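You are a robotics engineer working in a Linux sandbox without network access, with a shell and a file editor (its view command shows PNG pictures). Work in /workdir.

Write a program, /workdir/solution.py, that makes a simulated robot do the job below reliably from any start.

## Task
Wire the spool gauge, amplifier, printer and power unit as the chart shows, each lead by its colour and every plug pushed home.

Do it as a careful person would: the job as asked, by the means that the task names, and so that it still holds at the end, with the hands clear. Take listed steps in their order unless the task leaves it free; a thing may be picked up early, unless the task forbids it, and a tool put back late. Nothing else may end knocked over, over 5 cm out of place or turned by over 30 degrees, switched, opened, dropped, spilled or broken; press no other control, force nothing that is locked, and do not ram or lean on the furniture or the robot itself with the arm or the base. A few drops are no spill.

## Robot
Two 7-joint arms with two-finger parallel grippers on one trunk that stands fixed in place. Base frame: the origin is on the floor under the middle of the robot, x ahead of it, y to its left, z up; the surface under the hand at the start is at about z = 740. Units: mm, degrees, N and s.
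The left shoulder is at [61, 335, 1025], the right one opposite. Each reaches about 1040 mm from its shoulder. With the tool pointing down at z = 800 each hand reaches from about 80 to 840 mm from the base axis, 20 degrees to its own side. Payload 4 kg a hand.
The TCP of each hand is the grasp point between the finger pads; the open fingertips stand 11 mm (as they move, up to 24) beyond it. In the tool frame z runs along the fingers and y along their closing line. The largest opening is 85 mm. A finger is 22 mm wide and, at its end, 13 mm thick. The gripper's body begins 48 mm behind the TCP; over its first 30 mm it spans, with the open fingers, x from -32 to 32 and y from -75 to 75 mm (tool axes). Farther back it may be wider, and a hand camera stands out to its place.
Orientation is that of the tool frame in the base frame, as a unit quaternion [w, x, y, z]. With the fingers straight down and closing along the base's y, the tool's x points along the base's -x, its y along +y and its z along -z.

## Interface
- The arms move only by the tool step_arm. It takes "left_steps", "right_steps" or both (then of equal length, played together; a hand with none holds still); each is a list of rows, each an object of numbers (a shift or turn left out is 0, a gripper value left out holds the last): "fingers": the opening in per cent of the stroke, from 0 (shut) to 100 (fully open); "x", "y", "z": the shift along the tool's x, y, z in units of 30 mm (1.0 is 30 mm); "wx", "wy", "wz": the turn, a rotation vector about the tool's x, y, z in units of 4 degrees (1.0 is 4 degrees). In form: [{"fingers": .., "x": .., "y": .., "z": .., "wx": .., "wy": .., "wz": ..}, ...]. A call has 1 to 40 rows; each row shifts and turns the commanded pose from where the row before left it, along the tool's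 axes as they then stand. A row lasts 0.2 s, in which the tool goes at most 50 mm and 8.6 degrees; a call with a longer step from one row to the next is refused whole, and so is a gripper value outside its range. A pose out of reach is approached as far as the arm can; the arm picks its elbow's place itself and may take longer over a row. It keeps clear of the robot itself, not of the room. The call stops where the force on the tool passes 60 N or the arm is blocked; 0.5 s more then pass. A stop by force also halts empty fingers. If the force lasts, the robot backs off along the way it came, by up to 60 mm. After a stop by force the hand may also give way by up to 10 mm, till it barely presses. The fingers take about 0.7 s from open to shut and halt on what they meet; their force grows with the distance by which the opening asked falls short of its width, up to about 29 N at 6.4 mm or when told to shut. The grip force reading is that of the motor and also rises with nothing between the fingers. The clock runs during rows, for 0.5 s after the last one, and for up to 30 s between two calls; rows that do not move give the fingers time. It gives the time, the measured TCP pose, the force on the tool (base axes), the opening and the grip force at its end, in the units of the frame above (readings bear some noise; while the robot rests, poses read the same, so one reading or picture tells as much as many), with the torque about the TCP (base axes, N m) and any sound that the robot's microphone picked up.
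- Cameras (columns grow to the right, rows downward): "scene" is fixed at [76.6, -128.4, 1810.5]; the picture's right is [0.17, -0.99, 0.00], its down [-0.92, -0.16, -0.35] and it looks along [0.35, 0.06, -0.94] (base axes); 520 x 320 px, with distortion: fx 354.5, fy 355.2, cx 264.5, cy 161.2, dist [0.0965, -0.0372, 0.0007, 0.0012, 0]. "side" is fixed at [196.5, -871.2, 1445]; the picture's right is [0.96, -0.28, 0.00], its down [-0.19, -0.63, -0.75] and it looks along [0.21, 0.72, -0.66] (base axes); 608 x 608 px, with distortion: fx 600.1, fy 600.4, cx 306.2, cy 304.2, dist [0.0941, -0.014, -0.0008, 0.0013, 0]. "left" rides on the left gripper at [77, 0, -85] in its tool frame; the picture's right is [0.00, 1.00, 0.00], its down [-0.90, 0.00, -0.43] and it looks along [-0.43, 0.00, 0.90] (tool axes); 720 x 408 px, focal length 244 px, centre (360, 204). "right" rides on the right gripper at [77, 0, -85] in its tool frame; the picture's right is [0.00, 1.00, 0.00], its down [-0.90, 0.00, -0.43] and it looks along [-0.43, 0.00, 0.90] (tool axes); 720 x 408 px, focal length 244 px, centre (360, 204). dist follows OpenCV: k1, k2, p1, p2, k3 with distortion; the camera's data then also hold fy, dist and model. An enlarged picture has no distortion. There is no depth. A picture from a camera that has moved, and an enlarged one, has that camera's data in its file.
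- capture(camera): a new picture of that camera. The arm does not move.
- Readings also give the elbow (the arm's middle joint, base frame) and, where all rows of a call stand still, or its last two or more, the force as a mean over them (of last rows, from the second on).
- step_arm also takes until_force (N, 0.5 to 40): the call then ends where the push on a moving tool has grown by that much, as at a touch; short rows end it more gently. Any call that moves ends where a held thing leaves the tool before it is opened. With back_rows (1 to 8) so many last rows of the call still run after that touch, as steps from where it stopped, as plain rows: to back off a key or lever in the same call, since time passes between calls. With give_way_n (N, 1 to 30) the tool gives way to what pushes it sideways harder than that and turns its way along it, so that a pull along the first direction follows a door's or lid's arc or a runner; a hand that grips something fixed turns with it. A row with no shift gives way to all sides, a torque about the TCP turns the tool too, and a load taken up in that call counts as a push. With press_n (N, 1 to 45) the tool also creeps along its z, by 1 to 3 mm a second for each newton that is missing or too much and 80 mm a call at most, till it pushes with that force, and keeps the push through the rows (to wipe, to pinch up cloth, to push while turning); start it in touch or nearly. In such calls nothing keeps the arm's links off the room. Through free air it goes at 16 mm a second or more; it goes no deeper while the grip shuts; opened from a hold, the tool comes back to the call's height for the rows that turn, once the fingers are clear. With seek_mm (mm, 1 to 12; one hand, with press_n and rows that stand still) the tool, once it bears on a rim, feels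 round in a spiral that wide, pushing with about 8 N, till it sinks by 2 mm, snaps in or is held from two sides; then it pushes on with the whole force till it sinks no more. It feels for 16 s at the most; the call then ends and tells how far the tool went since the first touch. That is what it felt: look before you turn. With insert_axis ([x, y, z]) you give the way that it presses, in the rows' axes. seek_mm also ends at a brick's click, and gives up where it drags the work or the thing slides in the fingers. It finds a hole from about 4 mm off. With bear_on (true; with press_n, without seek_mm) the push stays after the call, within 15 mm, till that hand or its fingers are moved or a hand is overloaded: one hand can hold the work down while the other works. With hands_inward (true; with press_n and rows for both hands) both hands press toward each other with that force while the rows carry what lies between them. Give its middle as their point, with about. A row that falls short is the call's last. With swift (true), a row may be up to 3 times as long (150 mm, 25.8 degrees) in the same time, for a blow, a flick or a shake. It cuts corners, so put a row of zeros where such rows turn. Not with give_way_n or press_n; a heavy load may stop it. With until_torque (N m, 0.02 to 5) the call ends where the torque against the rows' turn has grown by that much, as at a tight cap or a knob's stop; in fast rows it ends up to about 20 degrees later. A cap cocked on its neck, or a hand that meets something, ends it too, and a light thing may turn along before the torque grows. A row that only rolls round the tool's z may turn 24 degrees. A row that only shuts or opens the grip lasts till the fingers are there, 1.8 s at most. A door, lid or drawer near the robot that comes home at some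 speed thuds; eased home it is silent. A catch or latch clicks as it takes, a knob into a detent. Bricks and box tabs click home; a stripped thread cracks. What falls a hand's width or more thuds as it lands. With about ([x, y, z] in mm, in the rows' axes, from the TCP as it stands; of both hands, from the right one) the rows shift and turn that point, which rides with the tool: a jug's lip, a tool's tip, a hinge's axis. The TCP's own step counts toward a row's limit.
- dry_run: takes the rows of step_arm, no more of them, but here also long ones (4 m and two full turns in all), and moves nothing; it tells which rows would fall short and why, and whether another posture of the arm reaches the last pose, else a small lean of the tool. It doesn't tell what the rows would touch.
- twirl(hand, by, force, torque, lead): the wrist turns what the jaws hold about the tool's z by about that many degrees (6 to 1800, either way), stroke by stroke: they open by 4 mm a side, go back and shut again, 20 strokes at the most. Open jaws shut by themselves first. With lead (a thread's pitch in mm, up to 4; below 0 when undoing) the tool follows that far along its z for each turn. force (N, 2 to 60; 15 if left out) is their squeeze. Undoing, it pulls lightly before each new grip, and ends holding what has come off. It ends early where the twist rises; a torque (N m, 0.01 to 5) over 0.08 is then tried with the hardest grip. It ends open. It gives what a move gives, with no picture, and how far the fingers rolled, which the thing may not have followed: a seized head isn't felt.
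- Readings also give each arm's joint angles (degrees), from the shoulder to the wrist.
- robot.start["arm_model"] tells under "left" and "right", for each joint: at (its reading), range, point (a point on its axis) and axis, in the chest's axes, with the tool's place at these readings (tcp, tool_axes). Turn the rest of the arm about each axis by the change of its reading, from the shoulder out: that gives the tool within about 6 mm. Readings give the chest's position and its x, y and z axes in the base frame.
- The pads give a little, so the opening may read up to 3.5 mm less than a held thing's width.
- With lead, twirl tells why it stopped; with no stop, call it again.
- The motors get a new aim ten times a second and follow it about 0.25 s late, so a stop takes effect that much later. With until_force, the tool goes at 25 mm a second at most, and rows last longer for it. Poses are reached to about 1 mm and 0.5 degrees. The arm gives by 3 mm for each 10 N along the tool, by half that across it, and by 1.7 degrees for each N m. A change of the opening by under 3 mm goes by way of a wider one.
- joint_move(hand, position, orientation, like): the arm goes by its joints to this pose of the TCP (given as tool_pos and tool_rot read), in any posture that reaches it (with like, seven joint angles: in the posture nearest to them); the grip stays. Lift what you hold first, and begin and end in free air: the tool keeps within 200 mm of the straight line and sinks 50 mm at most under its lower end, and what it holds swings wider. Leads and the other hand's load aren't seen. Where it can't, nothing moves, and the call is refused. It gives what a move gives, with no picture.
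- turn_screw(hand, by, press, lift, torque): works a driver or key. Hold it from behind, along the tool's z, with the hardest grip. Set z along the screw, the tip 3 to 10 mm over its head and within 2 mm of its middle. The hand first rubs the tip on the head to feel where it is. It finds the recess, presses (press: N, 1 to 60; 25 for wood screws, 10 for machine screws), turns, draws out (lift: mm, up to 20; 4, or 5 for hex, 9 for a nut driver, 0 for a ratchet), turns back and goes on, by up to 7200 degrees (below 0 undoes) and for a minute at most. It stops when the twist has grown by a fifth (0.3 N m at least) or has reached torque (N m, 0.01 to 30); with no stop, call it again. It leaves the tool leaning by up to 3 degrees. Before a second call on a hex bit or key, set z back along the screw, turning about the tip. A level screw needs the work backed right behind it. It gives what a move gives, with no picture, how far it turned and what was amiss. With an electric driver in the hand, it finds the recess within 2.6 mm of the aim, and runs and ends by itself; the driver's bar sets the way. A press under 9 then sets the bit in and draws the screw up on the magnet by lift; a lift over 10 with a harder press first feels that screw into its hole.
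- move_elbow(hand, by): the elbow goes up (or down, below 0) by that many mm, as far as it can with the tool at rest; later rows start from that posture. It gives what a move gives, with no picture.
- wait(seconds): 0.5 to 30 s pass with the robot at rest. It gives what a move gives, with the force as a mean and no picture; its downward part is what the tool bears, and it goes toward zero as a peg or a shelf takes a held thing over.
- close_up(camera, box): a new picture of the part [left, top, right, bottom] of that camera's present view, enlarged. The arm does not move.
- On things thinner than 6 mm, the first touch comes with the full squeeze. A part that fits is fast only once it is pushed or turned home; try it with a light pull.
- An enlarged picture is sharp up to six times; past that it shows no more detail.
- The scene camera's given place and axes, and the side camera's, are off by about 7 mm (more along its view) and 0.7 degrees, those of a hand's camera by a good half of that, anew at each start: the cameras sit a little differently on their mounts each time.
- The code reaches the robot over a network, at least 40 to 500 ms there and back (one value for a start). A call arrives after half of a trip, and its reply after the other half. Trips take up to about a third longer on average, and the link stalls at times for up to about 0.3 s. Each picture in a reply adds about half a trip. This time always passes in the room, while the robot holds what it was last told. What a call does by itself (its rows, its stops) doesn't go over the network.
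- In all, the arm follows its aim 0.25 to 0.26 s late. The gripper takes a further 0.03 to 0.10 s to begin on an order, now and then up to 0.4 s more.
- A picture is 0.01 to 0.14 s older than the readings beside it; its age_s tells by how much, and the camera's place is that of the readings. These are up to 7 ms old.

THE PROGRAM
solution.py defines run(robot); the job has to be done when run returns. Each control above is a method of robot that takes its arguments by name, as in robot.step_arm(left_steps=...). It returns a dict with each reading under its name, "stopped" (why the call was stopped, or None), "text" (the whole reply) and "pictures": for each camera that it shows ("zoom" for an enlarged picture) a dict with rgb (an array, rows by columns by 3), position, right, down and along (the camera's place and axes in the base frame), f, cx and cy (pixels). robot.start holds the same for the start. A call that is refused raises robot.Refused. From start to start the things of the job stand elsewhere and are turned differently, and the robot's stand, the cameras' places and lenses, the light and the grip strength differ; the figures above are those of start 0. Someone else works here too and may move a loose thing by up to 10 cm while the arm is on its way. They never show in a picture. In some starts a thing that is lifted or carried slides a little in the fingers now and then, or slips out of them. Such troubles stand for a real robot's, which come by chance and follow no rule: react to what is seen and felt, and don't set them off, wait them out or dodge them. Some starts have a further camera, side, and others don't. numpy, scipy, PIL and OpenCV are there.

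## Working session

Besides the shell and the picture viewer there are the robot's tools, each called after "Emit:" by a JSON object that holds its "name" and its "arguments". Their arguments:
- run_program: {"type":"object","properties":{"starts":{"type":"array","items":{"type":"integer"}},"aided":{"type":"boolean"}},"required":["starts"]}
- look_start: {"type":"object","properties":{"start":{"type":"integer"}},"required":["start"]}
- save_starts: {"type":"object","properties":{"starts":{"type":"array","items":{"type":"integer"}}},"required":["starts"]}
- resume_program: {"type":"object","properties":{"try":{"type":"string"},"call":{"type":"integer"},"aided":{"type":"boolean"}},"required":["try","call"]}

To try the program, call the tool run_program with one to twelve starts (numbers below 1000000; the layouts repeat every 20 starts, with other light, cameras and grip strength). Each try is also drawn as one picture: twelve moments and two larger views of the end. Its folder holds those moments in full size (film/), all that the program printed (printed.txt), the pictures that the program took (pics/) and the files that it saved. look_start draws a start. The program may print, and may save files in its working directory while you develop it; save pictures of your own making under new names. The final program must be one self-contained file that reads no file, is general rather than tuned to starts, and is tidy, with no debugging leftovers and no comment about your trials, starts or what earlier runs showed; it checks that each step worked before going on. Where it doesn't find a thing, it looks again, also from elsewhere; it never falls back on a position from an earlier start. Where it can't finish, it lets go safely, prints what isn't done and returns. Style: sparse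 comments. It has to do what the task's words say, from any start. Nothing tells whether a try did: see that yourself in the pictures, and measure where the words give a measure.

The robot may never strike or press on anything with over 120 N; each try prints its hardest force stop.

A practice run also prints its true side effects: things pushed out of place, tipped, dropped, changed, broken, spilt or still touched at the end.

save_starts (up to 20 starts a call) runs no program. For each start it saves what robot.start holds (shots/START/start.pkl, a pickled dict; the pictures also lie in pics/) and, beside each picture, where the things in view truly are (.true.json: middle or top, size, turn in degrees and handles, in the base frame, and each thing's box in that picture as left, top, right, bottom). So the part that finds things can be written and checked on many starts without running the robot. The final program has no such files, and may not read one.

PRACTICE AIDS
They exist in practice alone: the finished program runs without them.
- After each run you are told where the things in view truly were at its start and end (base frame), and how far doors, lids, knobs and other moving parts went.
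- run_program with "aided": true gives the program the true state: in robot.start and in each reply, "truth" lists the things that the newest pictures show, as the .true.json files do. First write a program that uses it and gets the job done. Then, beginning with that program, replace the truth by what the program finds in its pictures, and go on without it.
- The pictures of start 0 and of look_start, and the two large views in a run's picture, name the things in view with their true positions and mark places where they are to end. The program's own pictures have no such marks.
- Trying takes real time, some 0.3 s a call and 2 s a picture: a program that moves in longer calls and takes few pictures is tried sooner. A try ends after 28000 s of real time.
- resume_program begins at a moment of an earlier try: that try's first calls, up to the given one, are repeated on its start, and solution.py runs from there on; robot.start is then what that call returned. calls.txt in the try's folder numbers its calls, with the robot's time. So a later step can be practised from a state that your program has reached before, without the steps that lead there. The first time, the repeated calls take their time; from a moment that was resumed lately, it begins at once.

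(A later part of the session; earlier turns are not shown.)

```bash
cd /workdir && ls && wc -l src/*.py solution.py && cat dev/build.sh && cat dev/log.py
```

```text
dev
old
pics
runs
shots
solution.py
src
start0
v
   104 src/a_head.py
   161 src/b_units.py
    60 src/c_chart.py
   309 src/d_plugs.py
   199 src/e_arms.py
   707 src/f_job.py
  1611 solution.py
  3151 total
#!/bin/sh
cd /workdir
if [ "$1" = final ]; then cat src/[a-y]_*.py > solution.py; else cat src/[a-y]_*.py $1 dev/log.py > solution.py; fi
python3 -c "exec(compile(open('/workdir/solution.py').read(),'solution.py','exec'))" && wc -l solution.py

# ---- development wrapper
import pickle as _pk, time as _tm, traceback as _tb
np.set_printoptions(precision=1,suppress=True,linewidth=200)
class _Log:
    def __init__(s,robot):
        s.r=robot;s.start=robot.start;s.Refused=robot.Refused;s.f=open('log.pkl','wb');s.t=open('trace.txt','w');s.n=0;s.truth=robot.start.get('truth');s.stack=[''];s.time=0
        s.dump('start',{},robot.start)
    def dump(s,name,kw,r):
        r2=dict(r);r2['pictures']={k:dict(p,rgb=cv2.imencode('.png',p['rgb'])[1]) for k,p in r.get('pictures',{}).items()}
        _pk.dump((s.n,name,s.stack[-1],kw,r2),s.f);s.f.flush()
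    def note(s,*a):
        print(*a,file=s.t,flush=True)
    def __getattr__(s,name):
        def call(**kw):
            s.n+=1
            try: r=getattr(s.r,name)(**kw)
            except s.Refused as e:
                s.note('   #',s.n,name,'REFUSED',e);raise
            if r.get('truth'): s.truth=r['truth']
            s.dump(name,kw,r)
            if 't' in r:
                s.time=r['t']
                hs=[h for h in SIDES if h+'_steps' in kw or kw.get('hand')==h]
                s.note('   #',s.n,name,r['t'],*[f"{h[0]} {r[h+'_tool_pos']} F{r[h+'_contact_force']} w{r[h+'_width']} q{[int(a) for a in r[h+'_joint angles']]}" for h in hs],[l[:110] for l in r['text'].split('\n') if not l.startswith(('left_','right_','t:','chest','left joints','right joints'))] or '')
            elif name=='dry_run': s.note('   #',s.n,name,r['text'][:200].replace('\n',' '))
            else: s.note('   #',s.n,name,kw.get('camera'),s.stack[-1])
            return r
        return call
def _fmt(a):
    if isinstance(a,Plug): return f'<{a.colour} {a.middle} h{a.heading:.0f} p{a.pitch:.1f} s{a.score:.2f}{" EDGE"*(a.kind=="on edge")}>'
    if isinstance(a,Hold): return f'<{a.side[0]} hold {a.offset} lt{a.level_tilt:.1f}>'
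    if isinstance(a,Station): return f'<{np.array(list(a.middles.values())).tolist() and np.round(list(a.middles.values()),1).tolist()} h{a.heading:.2f} {a.outline}>'
    if isinstance(a,(tuple,list)): return '('+' '.join(map(_fmt,a))+')'
    if isinstance(a,dict): return '{'+' '.join(f'{k}:{_fmt(v)}' for k,v in a.items())+'}'
    if isinstance(a,np.ndarray): return str(a) if a.size<8 else f'array{a.shape}'
    if isinstance(a,float): return f'{a:.1f}'
    if isinstance(a,(str,int,bool,np.bool_,type(None))): return str(a)
    return ''
def _spy(owner,name,enter=True):
    f=owner[name] if isinstance(owner,dict) else getattr(owner,name)
    def g(*a,**k):
        d='.'*len(LOG.stack)
        if enter:
            LOG.note(d,f'[{LOG.n} {LOG.time:.0f}s]',name,*map(_fmt,a))
            LOG.stack.append(name+' '+next((x.colour for x in a if hasattr(x,'colour')),next((x for x in a if isinstance(x,str) and x in COLOURS),'')))
        try: r=f(*a,**k)
        finally:
            if enter: LOG.stack.pop()
        if r is not None and not (isinstance(r,list) and not r) or name in('finger_lift','check_hold','look_at_socket','pick'): LOG.note(d,' ',name,'->',_fmt(r),*([_fmt(a[2])] if name=='fit_plug' else []))
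        if name in('calibrate',): _pk.dump(([{k:v for k,v in vars(r[0]).items()},r[1]]),open('cal.pkl','wb'))
        return r
    if isinstance(owner,dict): owner[name]=g
    else: setattr(owner,name,g)
for _n in 'find_units shoot_row read_wiring watch connect draw_out lay_flat look_closely pick put_down set_aside check_hold deliver push_home look_at_socket inspect_all reseat shift_lead fetch_lost_end tow rake'.split():
    if hasattr(Wiring,_n): _spy(Wiring,_n)
for _n in 'feel_table lower carry loose_plugs may_back_up'.split(): _spy(Wiring,_n,False)
for _n in 'calibrate finger_lift table_outline read_chart fit_plug'.split(): _spy(globals(),_n,False)
def _steps(self,colour,f=Wiring.steps_for):
    r=f(self,colour)
    if r: LOG.note('   # steps',colour,[(int(a),b.func.__name__ if 0 else getattr(b,'keywords',0) and 0 or len(b.args)) for a,b in r])
    return r
Wiring.steps_for=_steps
_run=run
MOST_ROUNDS=38
def run(robot):
    global LOG
    LOG=_Log(robot)
    try: _run(LOG)
    except Exception: LOG.note(_tb.format_exc());raise
    LOG.note('end',LOG.n,LOG.time,'cpu',_tm.process_time())
```

```bash
cd /workdir && cat src/a_head.py src/b_units.py
```

```text
"""Wires the spool gauge, amplifier, printer and power unit as the chart shows.

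Units: mm, degrees, N. A heading is the turn about the vertical, from base +x.
"""
from functools import partial

import cv2
import numpy as np
from scipy import ndimage
from scipy.optimize import least_squares, linear_sum_assignment
from scipy.spatial.transform import Rotation

UP = np.array([0.0, 0.0, 1.0])
SIDES = {"left": 1, "right": -1}
ROUGH_TABLE_Z = 740.0

SOCKET_HEIGHT = 40.3
SOCKET_PITCH = 48.0
UNIT_HEIGHT = 86.0
# Per unit: its sockets from left to right, and the half width of its face.
UNITS = {
    "amplifier": ({"1": "round", "2": "round", "3": "round", "4": "round",
                   "DATA": "flat", "12 V": "small"}, 152.0),
    "gauge": ({"A": "round", "B": "round", "C": "round", "D": "round"}, 99.0),
    "printer": ({"DATA": "flat"}, 50.0),
    "power unit": ({"12 V": "small"}, 41.0),
}
# Shade of the hole and of its bright rim, relative to the unit's face.
SOCKET_SHADES = {"amplifier": (-1.0, 0.0), "gauge": (-1.0, 0.7),
                 "printer": (-1.0, 0.1), "power unit": (-0.1, 1.0)}


# ---------------------------------------------------------------- geometry

def unit(v):
    v = np.asarray(v, float)
    return v / np.linalg.norm(v, axis=-1, keepdims=True)


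def wrap(angle):
    return (angle + 180.0) % 360.0 - 180.0


def ahead(heading):
    a = np.radians(heading)
    return np.stack([np.cos(a), np.sin(a), 0 * a], -1)


def frame(heading, pitch=0.0, roll=0.0):
    """Axes forward, left, up; a positive pitch lifts the forward axis."""
    return Rotation.from_euler("ZYX", [heading, -pitch, roll], degrees=True).as_matrix()


def tool_axes(heading, tilt=0.0, roll=0.0):
    """Fingers down, leaning forward by tilt, with the camera behind them."""
    return frame(heading, 0.0, roll) @ frame(0.0, tilt) @ np.diag([-1.0, 1.0, -1.0])


class View:
    """A picture with its camera; fix is a correction of the camera's mount."""

    def __init__(self, picture, fix=None):
        self.picture = picture
        self.rgb = picture["rgb"]
        self.f = picture["f"]
        self.centre = np.array([picture["cx"], picture["cy"]], float)
        axes = np.array([picture[k] for k in ("right", "down", "along")], float).T
        self.position = np.array(picture["position"], float)
        if fix is not None:
            self.position = self.position + axes @ fix[:3]
            axes = axes @ Rotation.from_rotvec(fix[3:], degrees=True).as_matrix()
        self.axes = axes

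    def project(self, points):
        d = (np.asarray(points, float) - self.position) @ self.axes
        return self.centre - 0.5 + self.f * d[..., :2] / np.maximum(d[..., 2:], 1e-3)

    def onto(self, points, z):
        """Where the lines of sight through these points reach that height."""
        rays = np.asarray(points, float) - self.position
        return self.position + rays * (z - self.position[2]) / rays[..., 2:]

    def scale(self, point):
        """Pixels to the millimetre at that point."""
        return self.f / ((point - self.position) @ self.axes[:, 2])

    def sample(self, image, points):
        uv = np.clip(self.project(points), -9, 9999).astype(np.float32)
        return cv2.remap(image, uv[..., 0], uv[..., 1], cv2.INTER_LINEAR,
                         borderMode=cv2.BORDER_REPLICATE)

    def shows(self, points, margin=1):
        uv = self.project(points)
        size = np.array(self.rgb.shape[1::-1])
        return np.all((uv >= margin) & (uv < size - 1 - margin), -1)

    def clear(self, points):
        """In the picture, and beside or above where the fingers can be."""
        d = (np.asarray(points, float) - self.position) @ self.axes
        u, v = np.abs(d[..., 0]), d[..., 1]
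        depth = d[..., 2]
        free = (v < 0.1 * depth) | ((u > 0.72 * depth) & (v < 0.42 * depth))
        return self.shows(points) & free


# ------------------------------------------------------------------- units

def socket_offsets(name):
    labels = list(UNITS[name][0])
    return {s: SOCKET_PITCH * ((len(labels) - 1) / 2 - i) for i, s in enumerate(labels)}


class Station:
    """The units, each with the middle of its row of sockets, and the row's heading."""

    def __init__(self, middles, heading):
        self.middles, self.heading = middles, heading
        self.axes = frame(heading)
        self.table_z = middles["amplifier"][2] - SOCKET_HEIGHT
        self.outline = None
        self.taken = set()

    def socket(self, name, label):
        return self.middles[name] + self.axes[:, 1] * socket_offsets(name)[label]

    def world(self, local):
        """From axes at the amplifier's middle, on the table."""
        origin = self.middles["amplifier"] - UP * SOCKET_HEIGHT
        return origin + np.asarray(local, float) @ self.axes.T

    def local(self, points):
        return (np.asarray(points, float) - self.world([0, 0, 0])) @ self.axes

    def on_table(self, points, margin):
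        near, right, left = self.outline
        x, y, _ = np.moveaxis(self.local(points), -1, 0)
        return (x > near + margin) & (y > right + margin) & (y < left - margin)

    def clearance(self, points):
        """Distance of points from the nearest unit or plug in a socket."""
        p = self.local(points)
        out = np.full(p.shape[:-1], np.inf)
        for name, middle in self.middles.items():
            m = self.local(middle)
            top = UNIT_HEIGHT + np.clip(p[..., 0] - m[0] - 15, 0, 70)
            gaps = np.stack([m[0] - p[..., 0], np.abs(p[..., 1] - m[1]) - UNITS[name][1],
                             p[..., 2] - top], -1)
            outside = np.linalg.norm(np.maximum(gaps, 0), axis=-1)
            out = np.minimum(out, outside + np.minimum(gaps.max(-1), 0))
        for key in self.taken:
            off = p - self.local(self.socket(*key))
            off[..., 0] -= np.clip(off[..., 0], -36, 0)
            out = np.minimum(out, np.linalg.norm(off, axis=-1) - 8)
        return out


def find_amplifier(view):
    """Looks for six evenly spaced dark holes in a light face."""
    red = view.rgb[..., 0].astype(np.float32)
    step = 2.0
    x, y = np.meshgrid(np.arange(420, 820, step), np.arange(-650, 500, step), indexing="ij")
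    grid = np.stack([x, y, np.full_like(x, ROUGH_TABLE_Z + SOCKET_HEIGHT)], -1)
    around = np.min([view.sample(red, grid + [0, 13 * np.cos(a), 13 * np.sin(a)])
                     for a in np.arange(8) * np.pi / 4], 0)
    hole = np.clip((around - view.sample(red, grid)) / np.median(red), 0, 0.5)
    hole = cv2.dilate(hole * view.shows(grid), np.ones((3, 3)))
    best = (0.0, None)
    for heading in np.arange(-12, 12.1, 1.5):
        row = [ndimage.shift(hole, np.round(-offset * frame(heading)[:2, 1] / step), order=0)
               for offset in socket_offsets("amplifier").values()]
        score = cv2.GaussianBlur((np.mean(row, 0) + np.min(row, 0)) / 2, (0, 0), 1)
        if score.max() > best[0]:
            middle = grid[np.unravel_index(score.argmax(), score.shape)]
            best = (score.max(), Station({"amplifier": middle}, heading))
    return best[1] if best[0] > 0.15 else None


def socket_template(name, label, step):
    y, z = np.meshgrid(*[np.arange(-11, 11.01, step)] * 2)
    outside = {"round": np.hypot(y, z) - 4.6, "small": np.hypot(y, z) - 3.4,
               "flat": np.maximum(np.abs(y) - 6.9, np.abs(z) - 2.95)}[UNITS[name][0][label]]
    hole, rim = SOCKET_SHADES[name]
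    within = [np.clip(0.5 - (outside - d) / step, 0, 1) for d in (0.0, 0.7)]
    shades = hole * within[0] + rim * (within[1] - within[0])
    return cv2.GaussianBlur(shades.astype(np.float32), (0, 0), 0.45 / step)


def socket_scores(view, name, label, middle, heading, half_width, half_height, step):
    """How well each point of the face around middle looks like that socket."""
    y, z = np.meshgrid(np.arange(-half_width - 11, half_width + 11.01, step),
                       np.arange(-half_height - 11, half_height + 11.01, step))
    grid = middle + y[..., None] * frame(heading)[:, 1] + z[..., None] * UP
    face = view.sample(view.rgb.max(2).astype(np.float32), grid)
    score = cv2.matchTemplate(face, socket_template(name, label, step), cv2.TM_CCOEFF_NORMED)
    edge = round(11 / step)
    seen = cv2.erode(view.clear(grid).astype(np.uint8), np.ones((edge + 1, edge + 1)))
    inner = np.s_[edge:edge + score.shape[0], edge:edge + score.shape[1]]
    return score * seen[inner], grid[inner]


def find_unit(views, station, name):
    """Looks along the row, beside the units already known, for this unit's sockets."""
    step, best = 0.5, (0.55, None)
    offsets = socket_offsets(name)
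    for view in views:
        score, grid = socket_scores(view, name, next(iter(offsets)), station.middles["amplifier"],
                                    station.heading, 600, 14, step)
        score = cv2.dilate(score, np.ones((7, 9)))
        score = np.mean([np.roll(score, -round(o / step), 1) for o in offsets.values()], 0)
        for other, middle in station.middles.items():
            gap = np.abs((grid - middle) @ station.axes[:, 1])
            score[gap < UNITS[name][1] + UNITS[other][1] - 10] = 0
        if score.max() > best[0]:
            point = grid[score >= score.max() - 1e-6].mean(0)
            best = (score.max(), view.onto(point, station.middles["amplifier"][2]))
    return best[1]


def measure_socket(view, station, name, label, reach):
    """The socket's pixel in this view, or None."""
    score, grid = socket_scores(view, name, label, station.socket(name, label),
                                station.heading, reach, reach, 0.25)
    if score.max() < (0.6 if name == "power unit" else 0.72):
        return None
    weight = np.maximum(score - (score.max() - 0.06), 0)
    if max(weight[[0, -1]].max(), weight[:, [0, -1]].max()) > 0:
        return None
    return view.project((grid * weight[..., None]).sum((0, 1)) / weight.sum())


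def calibrate(shots, station, table_z):
    """Fits the units' places and both camera mounts to the sockets in (side, picture) shots."""
    names = list(station.middles)

    def unpack(v):
        middles = {n: np.array([*v[14 + 2 * i:16 + 2 * i], v[13]]) for i, n in enumerate(names)}
        return Station(middles, v[12]), {"left": v[:6], "right": v[6:12]}

    def errors(v, marks):
        model, fixes = unpack(v)
        out = [(v - guess) / spread, model.local(list(model.middles.values()))[:, 0] / 1.0]
        for (side, picture), seen in zip(shots, marks):
            view = View(picture, fixes[side])
            for key, pixel in seen.items():
                point = model.socket(*key)
                mm_per_pixel = np.linalg.norm(point - view.position) / view.f
                out.append((view.project(point) - pixel) * mm_per_pixel / 0.15)
        return np.concatenate(out)

    guess = np.concatenate([np.zeros(12), [station.heading, table_z + SOCKET_HEIGHT]]
                           + [station.middles[n][:2] for n in names])
    spread = np.array([3, 3, 3, 0.4, 0.4, 0.4] * 2 + [3, 0.2] + [30] * 2 * len(names))
    values = guess
    for reach in (14, 4):
        model, fixes = unpack(values)
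        marks = []
        for side, picture in shots:
            view = View(picture, fixes[side])
            found = {(n, s): measure_socket(view, model, n, s, reach) for n in names
                     for s in UNITS[n][0] if view.clear(model.socket(n, s))}
            marks.append({key: pixel for key, pixel in found.items() if pixel is not None})
        fit = least_squares(errors, values, args=(marks,), loss="soft_l1", f_scale=2.0)
        values = fit.x
    return unpack(values)
```

```bash
cd /workdir && cat src/d_plugs.py src/e_arms.py
```

```text
# ------------------------------------------------------------------- plugs

# Per colour: log(R/G), log(B/G) and log brightness, relative to the table.
COLOURS = {"red": (1.25, -0.17, 0), "yellow": (0.3, -1.55, 0), "green": (-0.66, -0.59, 0),
           "blue": (-0.47, 0.59, 0), "white": (0.11, -0.09, 0.36), "black": (0.05, -0.03, -1.25)}
PLUG_KINDS = {"white": "flat", "black": "small"}
# Per kind: half width and half height of the body, and the length of its pin.
PLUG_SIZES = {"round": (7.7, 7.5, 11.0), "small": (6.7, 6.6, 9.0), "flat": (9.0, 6.0, 9.0),
              "on edge": (6.0, 9.0, 9.0)}
PIN_SECTIONS = {"round": (3.9, 3.9), "small": (2.6, 2.6), "flat": (5.9, 1.8), "on edge": (1.8, 5.9)}
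LEAD_LENGTHS = {"round": 548.0, "small": 468.0, "flat": 468.0}
BODY = 15.0  # half length of a plug's body; its middle is the plug's origin, x points at the pin
BOOT = 12.0
CABLE = 2.0


def kind_of(colour):
    return PLUG_KINDS.get(colour, "round")


def tones(rgb):
    r, g, b = np.moveaxis(np.log(rgb.astype(np.float32) + 8), -1, 0)
    return np.stack([r - g, b - g, (r + g + b) / 3], -1)


def likeness(tone, colour):
    """From 0 (table, or another colour) to 1, for tones relative to the table."""
    target = np.array(COLOURS[colour], np.float32)
    if colour in PLUG_KINDS:
        least, full = (0.1, 0.25) if colour == "white" else (-0.65, -1.0)
        stray = np.linalg.norm(tone[..., :2] - target[:2], axis=-1)
        return np.clip((tone[..., 2] - least) / (full - least), 0, 1) \
            * np.clip(2 - stray / 0.17, 0, 1)
    target[2] = 0
    square = target @ target
    amount = tone @ target / square
    stray = np.abs(tone[..., 0] * target[1] - tone[..., 1] * target[0]) / square
    return np.clip(2 * amount - 0.35 - 3 * np.maximum(stray - 0.2 * np.abs(amount), 0), 0, 1)


def blur(image, sigma):
    """A wide blur, worked out at a coarser scale."""
    small = cv2.resize(image, None, fx=0.25, fy=0.25, interpolation=cv2.INTER_AREA)
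    return cv2.resize(cv2.GaussianBlur(small, (0, 0), sigma / 4), image.shape[1::-1])


class Map:
    """The table from above in one view: for each cell, how much it looks like each lead."""

    def __init__(self, view, station, low, high, step):
        self.view, self.station = view, station
        self.low, self.step = np.array(low, float), step
        x, y = np.meshgrid(np.arange(low[0], high[0], step), np.arange(low[1], high[1], step),
                           indexing="ij")
        grid = station.world(np.stack([x, y, np.full_like(x, 6.0)], -1))
        on_face = station.world(np.stack([0 * y[:1], y[:1], 0 * y[:1]], -1))
        self.seen = view.clear(grid) & ((x < -5) | (station.clearance(on_face) > 45))
        if station.outline:
            self.seen &= station.on_table(grid, -2)
        own = view.sample(tones(view.rgb), grid)
        middle = self.seen & (x > -300) & (np.abs(y) < 500)
        base = np.median(own[middle][::7] if middle.sum() > 99 else own[::7, ::7].reshape(-1, 3), 0)
        self.table = base
        for _ in range(2):
            off = own - base
            bare = self.seen & (np.linalg.norm(off[..., :2], axis=-1) < 0.08) \
                & (np.abs(off[..., 2]) < 0.25)
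            weight = bare.astype(np.float32)
            base = base + blur(off * weight[..., None], 25 / step) \
                / (blur(weight, 25 / step)[..., None] + 0.02)
        self.bare = bare
        self.layers = {c: likeness(own - base, c) * self.seen for c in COLOURS}
        self.seated = np.zeros(x.shape, np.uint8)
        for key in station.taken:
            ends = station.socket(*key) - np.outer([0, 2 * BODY], station.axes[:, 0])
            a, b = np.round(self.cells(view.onto(ends, station.table_z + 6))).astype(int)
            cv2.line(self.seated, a[::-1].tolist(), b[::-1].tolist(), 1, round(26 / step))

    def cells(self, points):
        return (self.station.local(points)[..., :2] - self.low) / self.step

    def point(self, cell, height=0.0):
        return self.station.world([*(self.low + np.asarray(cell) * self.step), height])

    def at(self, layer, points):
        cells = self.cells(points).astype(np.float32)
        flat = cells.reshape(-1, cells.shape[-2] if cells.ndim > 1 else 1, 2)
        values = cv2.remap(layer.astype(np.float32, copy=False), flat[..., 1], flat[..., 0],
                           cv2.INTER_LINEAR)
        return values.reshape(cells.shape[:-1])

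    def pieces(self, colour):
        """The unbroken stretches of this lead, numbered from 1."""
        parts, _ = ndimage.label(self.layers[colour] > 0.35, np.ones((3, 3)))
        spans = [max(s.stop - s.start for s in box) for box in ndimage.find_objects(parts)]
        return parts * (np.array([0, *spans]) * self.step > 29)[parts]

    def plugs(self, colour):
        """Likely plugs of this colour, the best first."""
        layer = self.layers[colour]
        half, height, _ = PLUG_SIZES[kind_of(colour)]
        thick = cv2.GaussianBlur(layer, (0, 0), 0.7 * half / self.step)
        peaks = (thick > 0.42) & (thick == cv2.dilate(thick, np.ones((13, 13))))
        peaks &= (blur(layer, 16 / self.step) < 0.5) & (self.seated == 0)
        cells = np.argwhere(peaks)[np.argsort(-thick[peaks])[:6]]

        def patch(xs, ys):
            return np.array([(x, y, 0) for x in xs for y in ys], float)
        parts = [(patch(np.linspace(-12, 12, 7), [-0.6 * half, 0, 0.6 * half]), 0.8),
                 (patch([19, 22, 25], [-0.7 * half, 0, 0.7 * half]), -0.3),
                 (patch([30, 35, 40], [-2, 2]), -0.15),
                 (patch(np.linspace(-12, 12, 5), [-half - 5, half + 5]), -0.5),
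                 (patch([-21, -25], [-half, half]), -0.2),
                 (patch([-19, -23, -27, -32, -37], [0]), 0.25)]
        offsets = np.concatenate([p for p, _ in parts])
        weights = np.concatenate([np.full(len(p), w / len(p)) for p, w in parts])
        headings = np.arange(-180, 180, 5.0)
        turned = offsets[:, :1] * ahead(headings)[:, None] \
            + offsets[:, 1:2] * ahead(headings + 90)[:, None]
        shifts = patch(np.arange(-8, 8.1, 2), np.arange(-8, 8.1, 2))
        found = []
        for cell in cells:
            middles = self.point(cell, height) + shifts
            score = self.at(layer, middles[:, None, None] + turned) @ weights
            i, k = np.unravel_index(score.argmax(), score.shape)
            found.append(Plug(colour, middles[i], headings[k], score=score[i, k]))
        return distinct([plug for plug in found if plug.score > 0.45], 14)


def distinct(plugs, distance):
    plugs = sorted(plugs, key=lambda plug: -plug.score)
    return [a for i, a in enumerate(plugs)
            if all(np.linalg.norm(a.middle - b.middle) > distance for b in plugs[:i])]


def table_outline(maps):
    """The table's near edge and its two ends, in the station's axes."""
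    bare = np.any([m.bare for m in maps], 0)
    xs, ys = (low + maps[0].step * np.arange(n) for low, n in zip(maps[0].low, bare.shape))
    across = ndimage.median_filter(bare[:, np.abs(ys) < 450].mean(1), 21)
    along = ndimage.median_filter(bare[(xs > -280) & (xs < -40)].mean(0), 21)
    return (xs[(across < 0.3) & (xs < -150)].max(initial=xs[0]),
            ys[(along < 0.3) & (ys < 0)].max(initial=ys[0]),
            ys[(along < 0.3) & (ys > 0)].min(initial=ys[-1]))


class Plug:
    """A plug's colour and place, and how well a picture bore them out."""

    def __init__(self, colour, middle, heading, pitch=0.0, score=0.0, kind=None):
        self.colour, self.middle, self.score = colour, np.asarray(middle, float), score
        self.heading, self.pitch, self.kind = heading, pitch, kind or kind_of(colour)
        self.half, self.height, self.pin = PLUG_SIZES[self.kind]

    def at(self, local):
        return self.middle + np.asarray(local, float) @ frame(self.heading, self.pitch).T

    def parts(self):
        """Corners of the body, boot, pin and start of the cable, in the plug's axes."""
        boxy = kind_of(self.colour) == "flat"
        circle = ahead(np.arange(0, 360, 15))[:, :2]
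        section = np.sign(circle) * np.abs(circle) ** (0.2 if boxy else 1)
        size, pin = np.array([self.half, self.height]), PIN_SECTIONS[self.kind]
        edge = 1.3 if boxy else 0.5

        def part(ring, *cuts):
            return np.concatenate([np.insert(ring * r, 0, x, 1) for x, r in cuts])
        return [part(section, (-BODY, size - edge), (edge - BODY, size),
                     (BODY - edge, size), (BODY, size - edge)),
                part(circle, (-BODY - BOOT, 2.8), (-BODY, 4.3)),
                part(section, (BODY, pin), (BODY + self.pin - 1.2, pin)),
                part(circle, (-BODY - BOOT - 4, CABLE), (-BODY - BOOT, CABLE))]

    def outline(self, view, with_pin):
        """Points a millimetre apart on the silhouette, with their normals in the picture."""
        parts = self.parts()
        pixels = [view.project(self.at(p)).astype(np.float32) for p in parts]
        hulls = [cv2.convexHull(uv, returnPoints=False)[:, 0] for uv in pixels]
        mm = view.scale(self.middle)
        found = []
        for i in range(3 if with_pin else 2):
            ring = np.append(hulls[i], hulls[i][0])
            knots = np.cumsum([0, *np.linalg.norm(np.diff(pixels[i][ring], axis=0), axis=1)])
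            along = np.arange(0, knots[-1], mm)
            points = np.array([np.interp(along, knots, c) for c in parts[i][ring].T]).T
            uv = view.project(self.at(points))
            normals = unit(np.roll(uv, -1, 0) - np.roll(uv, 1, 0)) @ [[0, -1], [1, 0]]
            others = [pixels[k][hulls[k]] for k in range(4) if k != i]
            free = [all(cv2.pointPolygonTest(o, tuple(p), True) < -0.3 * mm for o in others)
                    for p in uv]
            found.append(np.hstack([points, normals])[free])
        return np.split(np.concatenate(found), [3], 1)


def fit_plug(view, table, guess, spread, with_pin=True):
    """Fits the silhouette; spread is the doubt along, across and up, in heading and in pitch."""
    mm = view.scale(guess.middle)
    tone = tones(view.rgb) - table
    image = np.dstack([tone * [2.5, 2.5, 1], likeness(tone, guess.colour)]).astype(np.float32)
    soft = cv2.GaussianBlur(image, (0, 0), 0.5 * mm), max(1, 0.7 * mm)
    sharp = cv2.GaussianBlur(image, (0, 0), max(0.7, 0.15 * mm)), max(1, 0.25 * mm)
    level = frame(guess.heading)
    forward = unit(view.project(guess.at([1, 0, 0])) - view.project(guess.middle))
    spread = np.array(spread, float)
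    random = np.random.default_rng(0)

    def changed(v):
        return Plug(guess.colour, guess.middle + level @ v[:3],
                    guess.heading + v[3], guess.pitch + v[4], kind=guess.kind)

    def scores(changes, outline, image, reach):
        points, normals = outline
        turns = Rotation.from_euler("ZY", (changes[:, 3:] + [guess.heading, guess.pitch]) * [1, -1],
                                    degrees=True).inv().as_matrix()
        uv = view.project(guess.middle + (changes[:, :3] @ level.T)[:, None] + points @ turns)
        inner, outer = (cv2.remap(image, (uv + side * reach * normals).astype(np.float32), None,
                                  cv2.INTER_LINEAR, borderMode=cv2.BORDER_REPLICATE)
                        for side in (-1, 1))
        step = inner - outer
        edge = np.linalg.norm(step[..., :3], axis=-1)
        evidence = edge / (edge + 0.15) + 0.5 * step[..., 3] * (points[:, 0] <= BODY)
        weights = 1 + 2 * np.abs(normals @ forward)
        return evidence @ weights / weights.sum() - 0.005 * ((changes / spread) ** 2).sum(1)

    changes = random.normal(size=(3000, 5)) * spread
    seeds = []
    for v in changes[np.argsort(-scores(changes, guess.outline(view, with_pin), *soft))[:150]]:
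        if all(np.linalg.norm((v - w) / [1, 1, 1, 3, 3]) > 2.5 for w in seeds):
            seeds.append(v)
    fits = []
    for v in seeds[:3]:
        cover = np.diag(np.minimum(spread, [1.5, 1, 1.5, 3, 4]) ** 2)
        outline = changed(v).outline(view, with_pin)
        for stage in [soft] * 3 + [sharp] * 6:
            changes = random.multivariate_normal(v, cover, 200)
            best = changes[np.argsort(-scores(changes, outline, *stage))[:25]]
            cover = 0.8 * (best - v).T @ (best - v) / len(best) + 0.2 * cover
            v = best.mean(0)
        fits.append(changed(v))
        fits[-1].score = scores(v[None], outline, *sharp)[0]
    return max(fits, key=lambda plug: plug.score)


class Survey:
    """The whole table, from the maps of both hands."""

    def __init__(self, maps):
        self.maps, self.grid, self.station = maps, maps[0], maps[0].station
        self.layers = {c: np.max([m.layers[c] for m in maps], 0) for c in COLOURS}
        self.pieces = {c: [m.pieces(c) for m in maps] for c in COLOURS}

    def others(self, colour):
        return np.max([layer for c, layer in self.layers.items() if c != colour], 0)

    def plugs(self, colour):
        return distinct([plug for m in self.maps for plug in m.plugs(colour)], 22)

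    def trace(self, colour, start, heading, length):
        """Points 6 mm apart along the cable, from start on, as far as it can be followed."""
        own, others = self.layers[colour], self.others(colour)
        own = cv2.GaussianBlur(own, (0, 0), 1)
        turns = np.arange(-36, 37, 3)
        points, blind = [np.asarray(start, float)], 0
        while len(points) * 6 < length and blind < 6:
            rays = points[-1] + ahead(heading + turns)[:, None] * np.arange(4, 25, 2)[:, None]
            seen = self.grid.at(own, rays)
            score = np.maximum(seen, 0.3 * self.grid.at(others, rays)).mean(1) - 1e-4 * turns ** 2
            best = score.argmax()
            blind = blind + 1 if seen[best, :3].max() < 0.3 else 0
            heading += turns[best]
            points.append(points[-1] + 6 * ahead(heading))
            if not self.station.on_table(points[-1], -5) and self.station.on_table(points[-2], -5):
                break
        return np.array(points[:len(points) - blind])

    def trace_back(self, colour, known):
        """The cable from its farthest point in sight back toward this known end."""
        cells = np.argwhere(np.any(self.pieces[colour], 0))
        points = self.station.world(np.insert(self.grid.low + cells * self.grid.step, 2, 0, -1))
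        points = points[self.station.on_table(points, 5) & (self.station.clearance(points) > 12)]
        if not len(points):
            return points
        start = points[np.linalg.norm(points - known, axis=1).argmax()]
        return max((self.trace(colour, start, h, 420) for h in range(0, 360, 45)), key=len)

    def covers(self, upper, lower):
        """True if the one lead hides a part of the other."""
        for over, under in zip(self.pieces[upper], self.pieces[lower]):
            count, contacts = cv2.connectedComponents(
                cv2.dilate((over > 0).astype(np.uint8), np.ones((9, 9)))
                & cv2.dilate((under > 0).astype(np.uint8), np.ones((21, 21))))
            if any(len(set(under[contacts == i]) - {0}) > 1 for i in range(1, count)):
                return True
        return False

    def free_spot(self, near, colour=None, toward=None):
        """A place close to near, with room for a plug and for the fingers around it."""
        taken = self.others(colour) > 0.4
        room = ndimage.distance_transform_edt(~taken)[::4, ::4] * self.grid.step
        cells = np.stack(np.indices(room.shape), -1) * 4
        local = self.grid.low + cells * self.grid.step
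        points = self.station.world(np.insert(local, 2, 0, -1))
        score = 8 * np.minimum(room, 32) - np.linalg.norm((points - near)[..., :2], axis=-1)
        if toward is not None:
            score += 10 * np.minimum((points - near) @ toward, 0)
        score[(local[..., 0] > -95) | ~self.station.on_table(points, 45)] = -np.inf
        return points[np.unravel_index(score.argmax(), score.shape)]


# -------------------------------------------------------------------- arms

# A pose of a hand is [x, y, z, heading, tilt, roll].
CAMERA_IN_TOOL = np.array([77.0, 0.0, -85.0])
FINGER_REACH = 23.7
FINGER_HALF_WIDTH = 11.0
STROKE = 85.0
# Elbow out and wrist turned over: joint 7 then has room to both sides.
HOME_JOINTS = [-60, 45, -95, 90, -135, -95, -30]


def pose_of(position, heading, tilt=0.0, roll=0.0):
    return np.array([*position, heading, tilt, roll], float)


def moved(pose, shift):
    return pose + np.concatenate([shift, np.zeros(3)])


def tip_drop(tilt):
    """How far the lowest corner of the fingers lies under the TCP."""
    return FINGER_REACH * np.cos(np.radians(tilt)) + FINGER_HALF_WIDTH * np.sin(np.radians(tilt))


def hand_points(pose, gap):
    """Corners of the fingers, their links, the gripper's body and the camera."""
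    corners = [(FINGER_HALF_WIDTH, gap / 2 + 13, FINGER_REACH), (14, gap / 2 + 22, 0),
               (14, gap / 2 + 33, -27), (20, 20, -22), (12, 56, -50), (12, 64, -68), (38, 40, -75),
               (38, 45, -150), (38, 45, -240)]
    points = [(x * a, y * b, z) for x, y, z in corners for a in (-1, 1) for b in (-1, 0, 1)]
    points += [CAMERA_IN_TOOL + [20, y, 10] for y in (-25, 25)]
    return pose[:3] + np.array(points) @ tool_axes(*pose[3:]).T


def rows_between(poses):
    rows = []
    for a, b in zip(poses, poses[1:]):
        axes = tool_axes(*a[3:])
        shift = (b[:3] - a[:3]) @ axes / 30
        turn = Rotation.from_matrix(axes.T @ tool_axes(*b[3:])).as_rotvec(degrees=True) / 4
        rows.append(dict(zip(("x", "y", "z", "wx", "wy", "wz"), map(float, [*shift, *turn]))))
    return rows


def eased(poses, speed):
    """Poses one row apart along the path, with a soft start and end."""
    poses = np.array(poses)
    steps = np.diff(poses, axis=0)
    lengths = np.maximum(np.linalg.norm(steps[:, :3], axis=1) / speed,
                         np.linalg.norm(steps[:, 3:], axis=1) / min(7.5, speed / 4)) + 1e-6
    knots = np.concatenate([[0], np.cumsum(lengths)])
    count = 1
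    while True:
        pace = np.minimum(1, np.minimum(np.arange(1, count + 1) / 2, np.arange(count, 0, -1) / 3))
        if pace.sum() >= knots[-1]:
            break
        count += 1
    along = np.concatenate([[0], np.cumsum(pace)]) * knots[-1] / pace.sum()
    return np.array([np.interp(along, knots, column) for column in poses.T]).T


class Arms:
    """Moves the hands by poses, and takes their cameras' pictures."""

    def __init__(self, robot):
        self.robot, self.reply = robot, robot.start
        self.aim = {side: np.zeros(6) for side in SIDES}
        self.aim = {side: self.pose(side) for side in SIDES}
        self.fixes = {side: None for side in SIDES}
        self.postures = {}
        self.popped = False  # a plug was heard to come out

    def call(self, control, **arguments):
        reply = getattr(self.robot, control)(**arguments)
        self.popped = self.popped or "pop" in str(reply.get("heard"))
        return reply

    def pose(self, side):
        w, x, y, z = self.reply[side + "_tool_rot"]
        axes = Rotation.from_quat([x, y, z, w]).as_matrix() @ np.diag([-1.0, 1.0, -1.0])
        heading, roll, lean = Rotation.from_matrix(axes).as_euler("ZXY", degrees=True)
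        before = self.aim[side][3]
        return pose_of(self.reply[side + "_tool_pos"], before + wrap(heading - before), -lean, roll)

    def distance(self, side, points):
        """How far these points lie from the arm's upright first axis."""
        start = self.robot.start
        axis = np.add(start["chest position"], start["arm_model"][side]["point"][0])
        return np.linalg.norm((np.array(points) - axis)[:, :2], axis=1)

    def width(self, side):
        return self.reply[side + "_width"]

    def heard(self, sound):
        return sound in str(self.reply.get("heard"))

    def play(self, rows, **options):
        count = max(map(len, rows.values()))
        for i in range(0, count, 40):
            steps = {side + "_steps": (own + [{}] * count)[i:min(i + 40, count)]
                     for side, own in rows.items()}
            self.reply = self.call("step_arm", **steps, **options)
            if self.reply["stopped"]:
                break
        return not self.reply["stopped"]

    def move(self, paths, speed=45.0, gap=None, rest=0, **options):
        """Follows {side: [poses]}; true if every hand got to its last pose."""
        rows = {side: rows_between(eased([self.aim[side], *path], speed)) + [{}] * rest
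                for side, path in paths.items()}
        if gap is not None:
            for own in rows.values():
                own[0]["fingers"] = float(np.clip(100 * gap / STROKE, 0, 100))
        done = self.play(rows, **options)
        for side, path in paths.items():
            self.aim[side] = path[-1].copy()
            miss = np.abs(self.pose(side) - path[-1])
            short = miss[:3].max() > 8 or miss[3:].max() > 2.5
            if short or rest or self.reply["stopped"]:
                self.aim[side] = self.pose(side)
            done = done and not short
        return done

    def settle(self, *sides):
        for _ in range(4):
            before = [self.pose(side) for side in sides]
            self.play({side: [{}] for side in sides})
            if max(np.abs(self.pose(s) - b)[:3].max() for s, b in zip(sides, before)) < 0.35:
                break
        for side in sides:
            self.aim[side] = self.pose(side)

    def grip(self, side, gap):
        self.play({side: [{"fingers": float(100 * gap / STROKE)}]})
        return self.width(side)

    def press(self, side, direction, force, seek):
        """Feels for a hole along this direction and pushes in."""
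        axis = direction @ tool_axes(*self.aim[side][3:])
        self.play({side: [{}] * 3}, press_n=force, seek_mm=seek, insert_axis=axis.tolist())
        self.aim[side] = self.pose(side)

    def can_follow(self, paths):
        rows = {}
        for side, path in paths.items():
            poses = [self.aim[side]]
            for pose in path:
                pieces = int(np.abs(pose - poses[-1])[3] // 100) + 1
                poses.extend(np.linspace(poses[-1], pose, pieces + 1)[1:])
            rows[side] = rows_between(poses)
        count = max(map(len, rows.values()))
        try:
            reply = self.call("dry_run", **{side + "_steps": (own + [{}] * count)[:count]
                                            for side, own in rows.items()})
        except self.robot.Refused:
            return False
        return "would fall short" not in reply["text"]

    def in_posture(self, side):
        return self.reply[side + "_joint angles"][5] * HOME_JOINTS[5] > 0

    def take_posture(self, side, pose):
        x, y, z, w = Rotation.from_matrix(tool_axes(*pose[3:])).as_quat()
        try:
            self.reply = self.call(
                "joint_move", hand=side, position=[float(v) for v in pose[:3]],
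                orientation=[float(v) for v in (w, x, y, z)], like=HOME_JOINTS)
        except self.robot.Refused:
            return False
        self.aim[side] = pose.copy()
        self.aim[side] = self.pose(side)
        return not self.reply["stopped"]

    def keep_posture(self, side, pose):
        """The elbow creeps inward as an arm works; called at one pose, this sets it out again."""
        angles = np.array(self.reply[side + "_joint angles"])
        if np.abs(angles - self.postures.get(side, np.inf)).max() > 12 \
                and self.take_posture(side, pose):
            self.postures[side] = np.array(self.reply[side + "_joint angles"])

    def look(self, side, points=None, box=None):
        """A view from this hand's camera, enlarged to these points or this box."""
        if points is not None:
            pose = self.pose(side)
            axes = tool_axes(*pose[3:])
            mount = dict(self.robot.start["pictures"][side],
                         position=pose[:3] + axes @ CAMERA_IN_TOOL, right=axes[:, 1],
                         down=axes @ unit([-0.9, 0, -0.43]), along=axes @ unit([-0.43, 0, 0.9]))
            uv = View(mount, self.fixes[side]).project(points).reshape(-1, 2)
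            box = [*uv.min(0), *uv.max(0)]
        if box is None:
            return View(self.call("capture", camera=side)["pictures"][side], self.fixes[side])
        height, width = self.robot.start["pictures"][side]["rgb"].shape[:2]
        low = np.clip(box[:2], 0, [width - 40, height - 40])
        high = np.clip(box[2:], low + 40, [width, height])
        reply = self.call("close_up", camera=side, box=[int(v) for v in (*low, *high)])
        return View(reply["pictures"]["zoom"], self.fixes[side])
```

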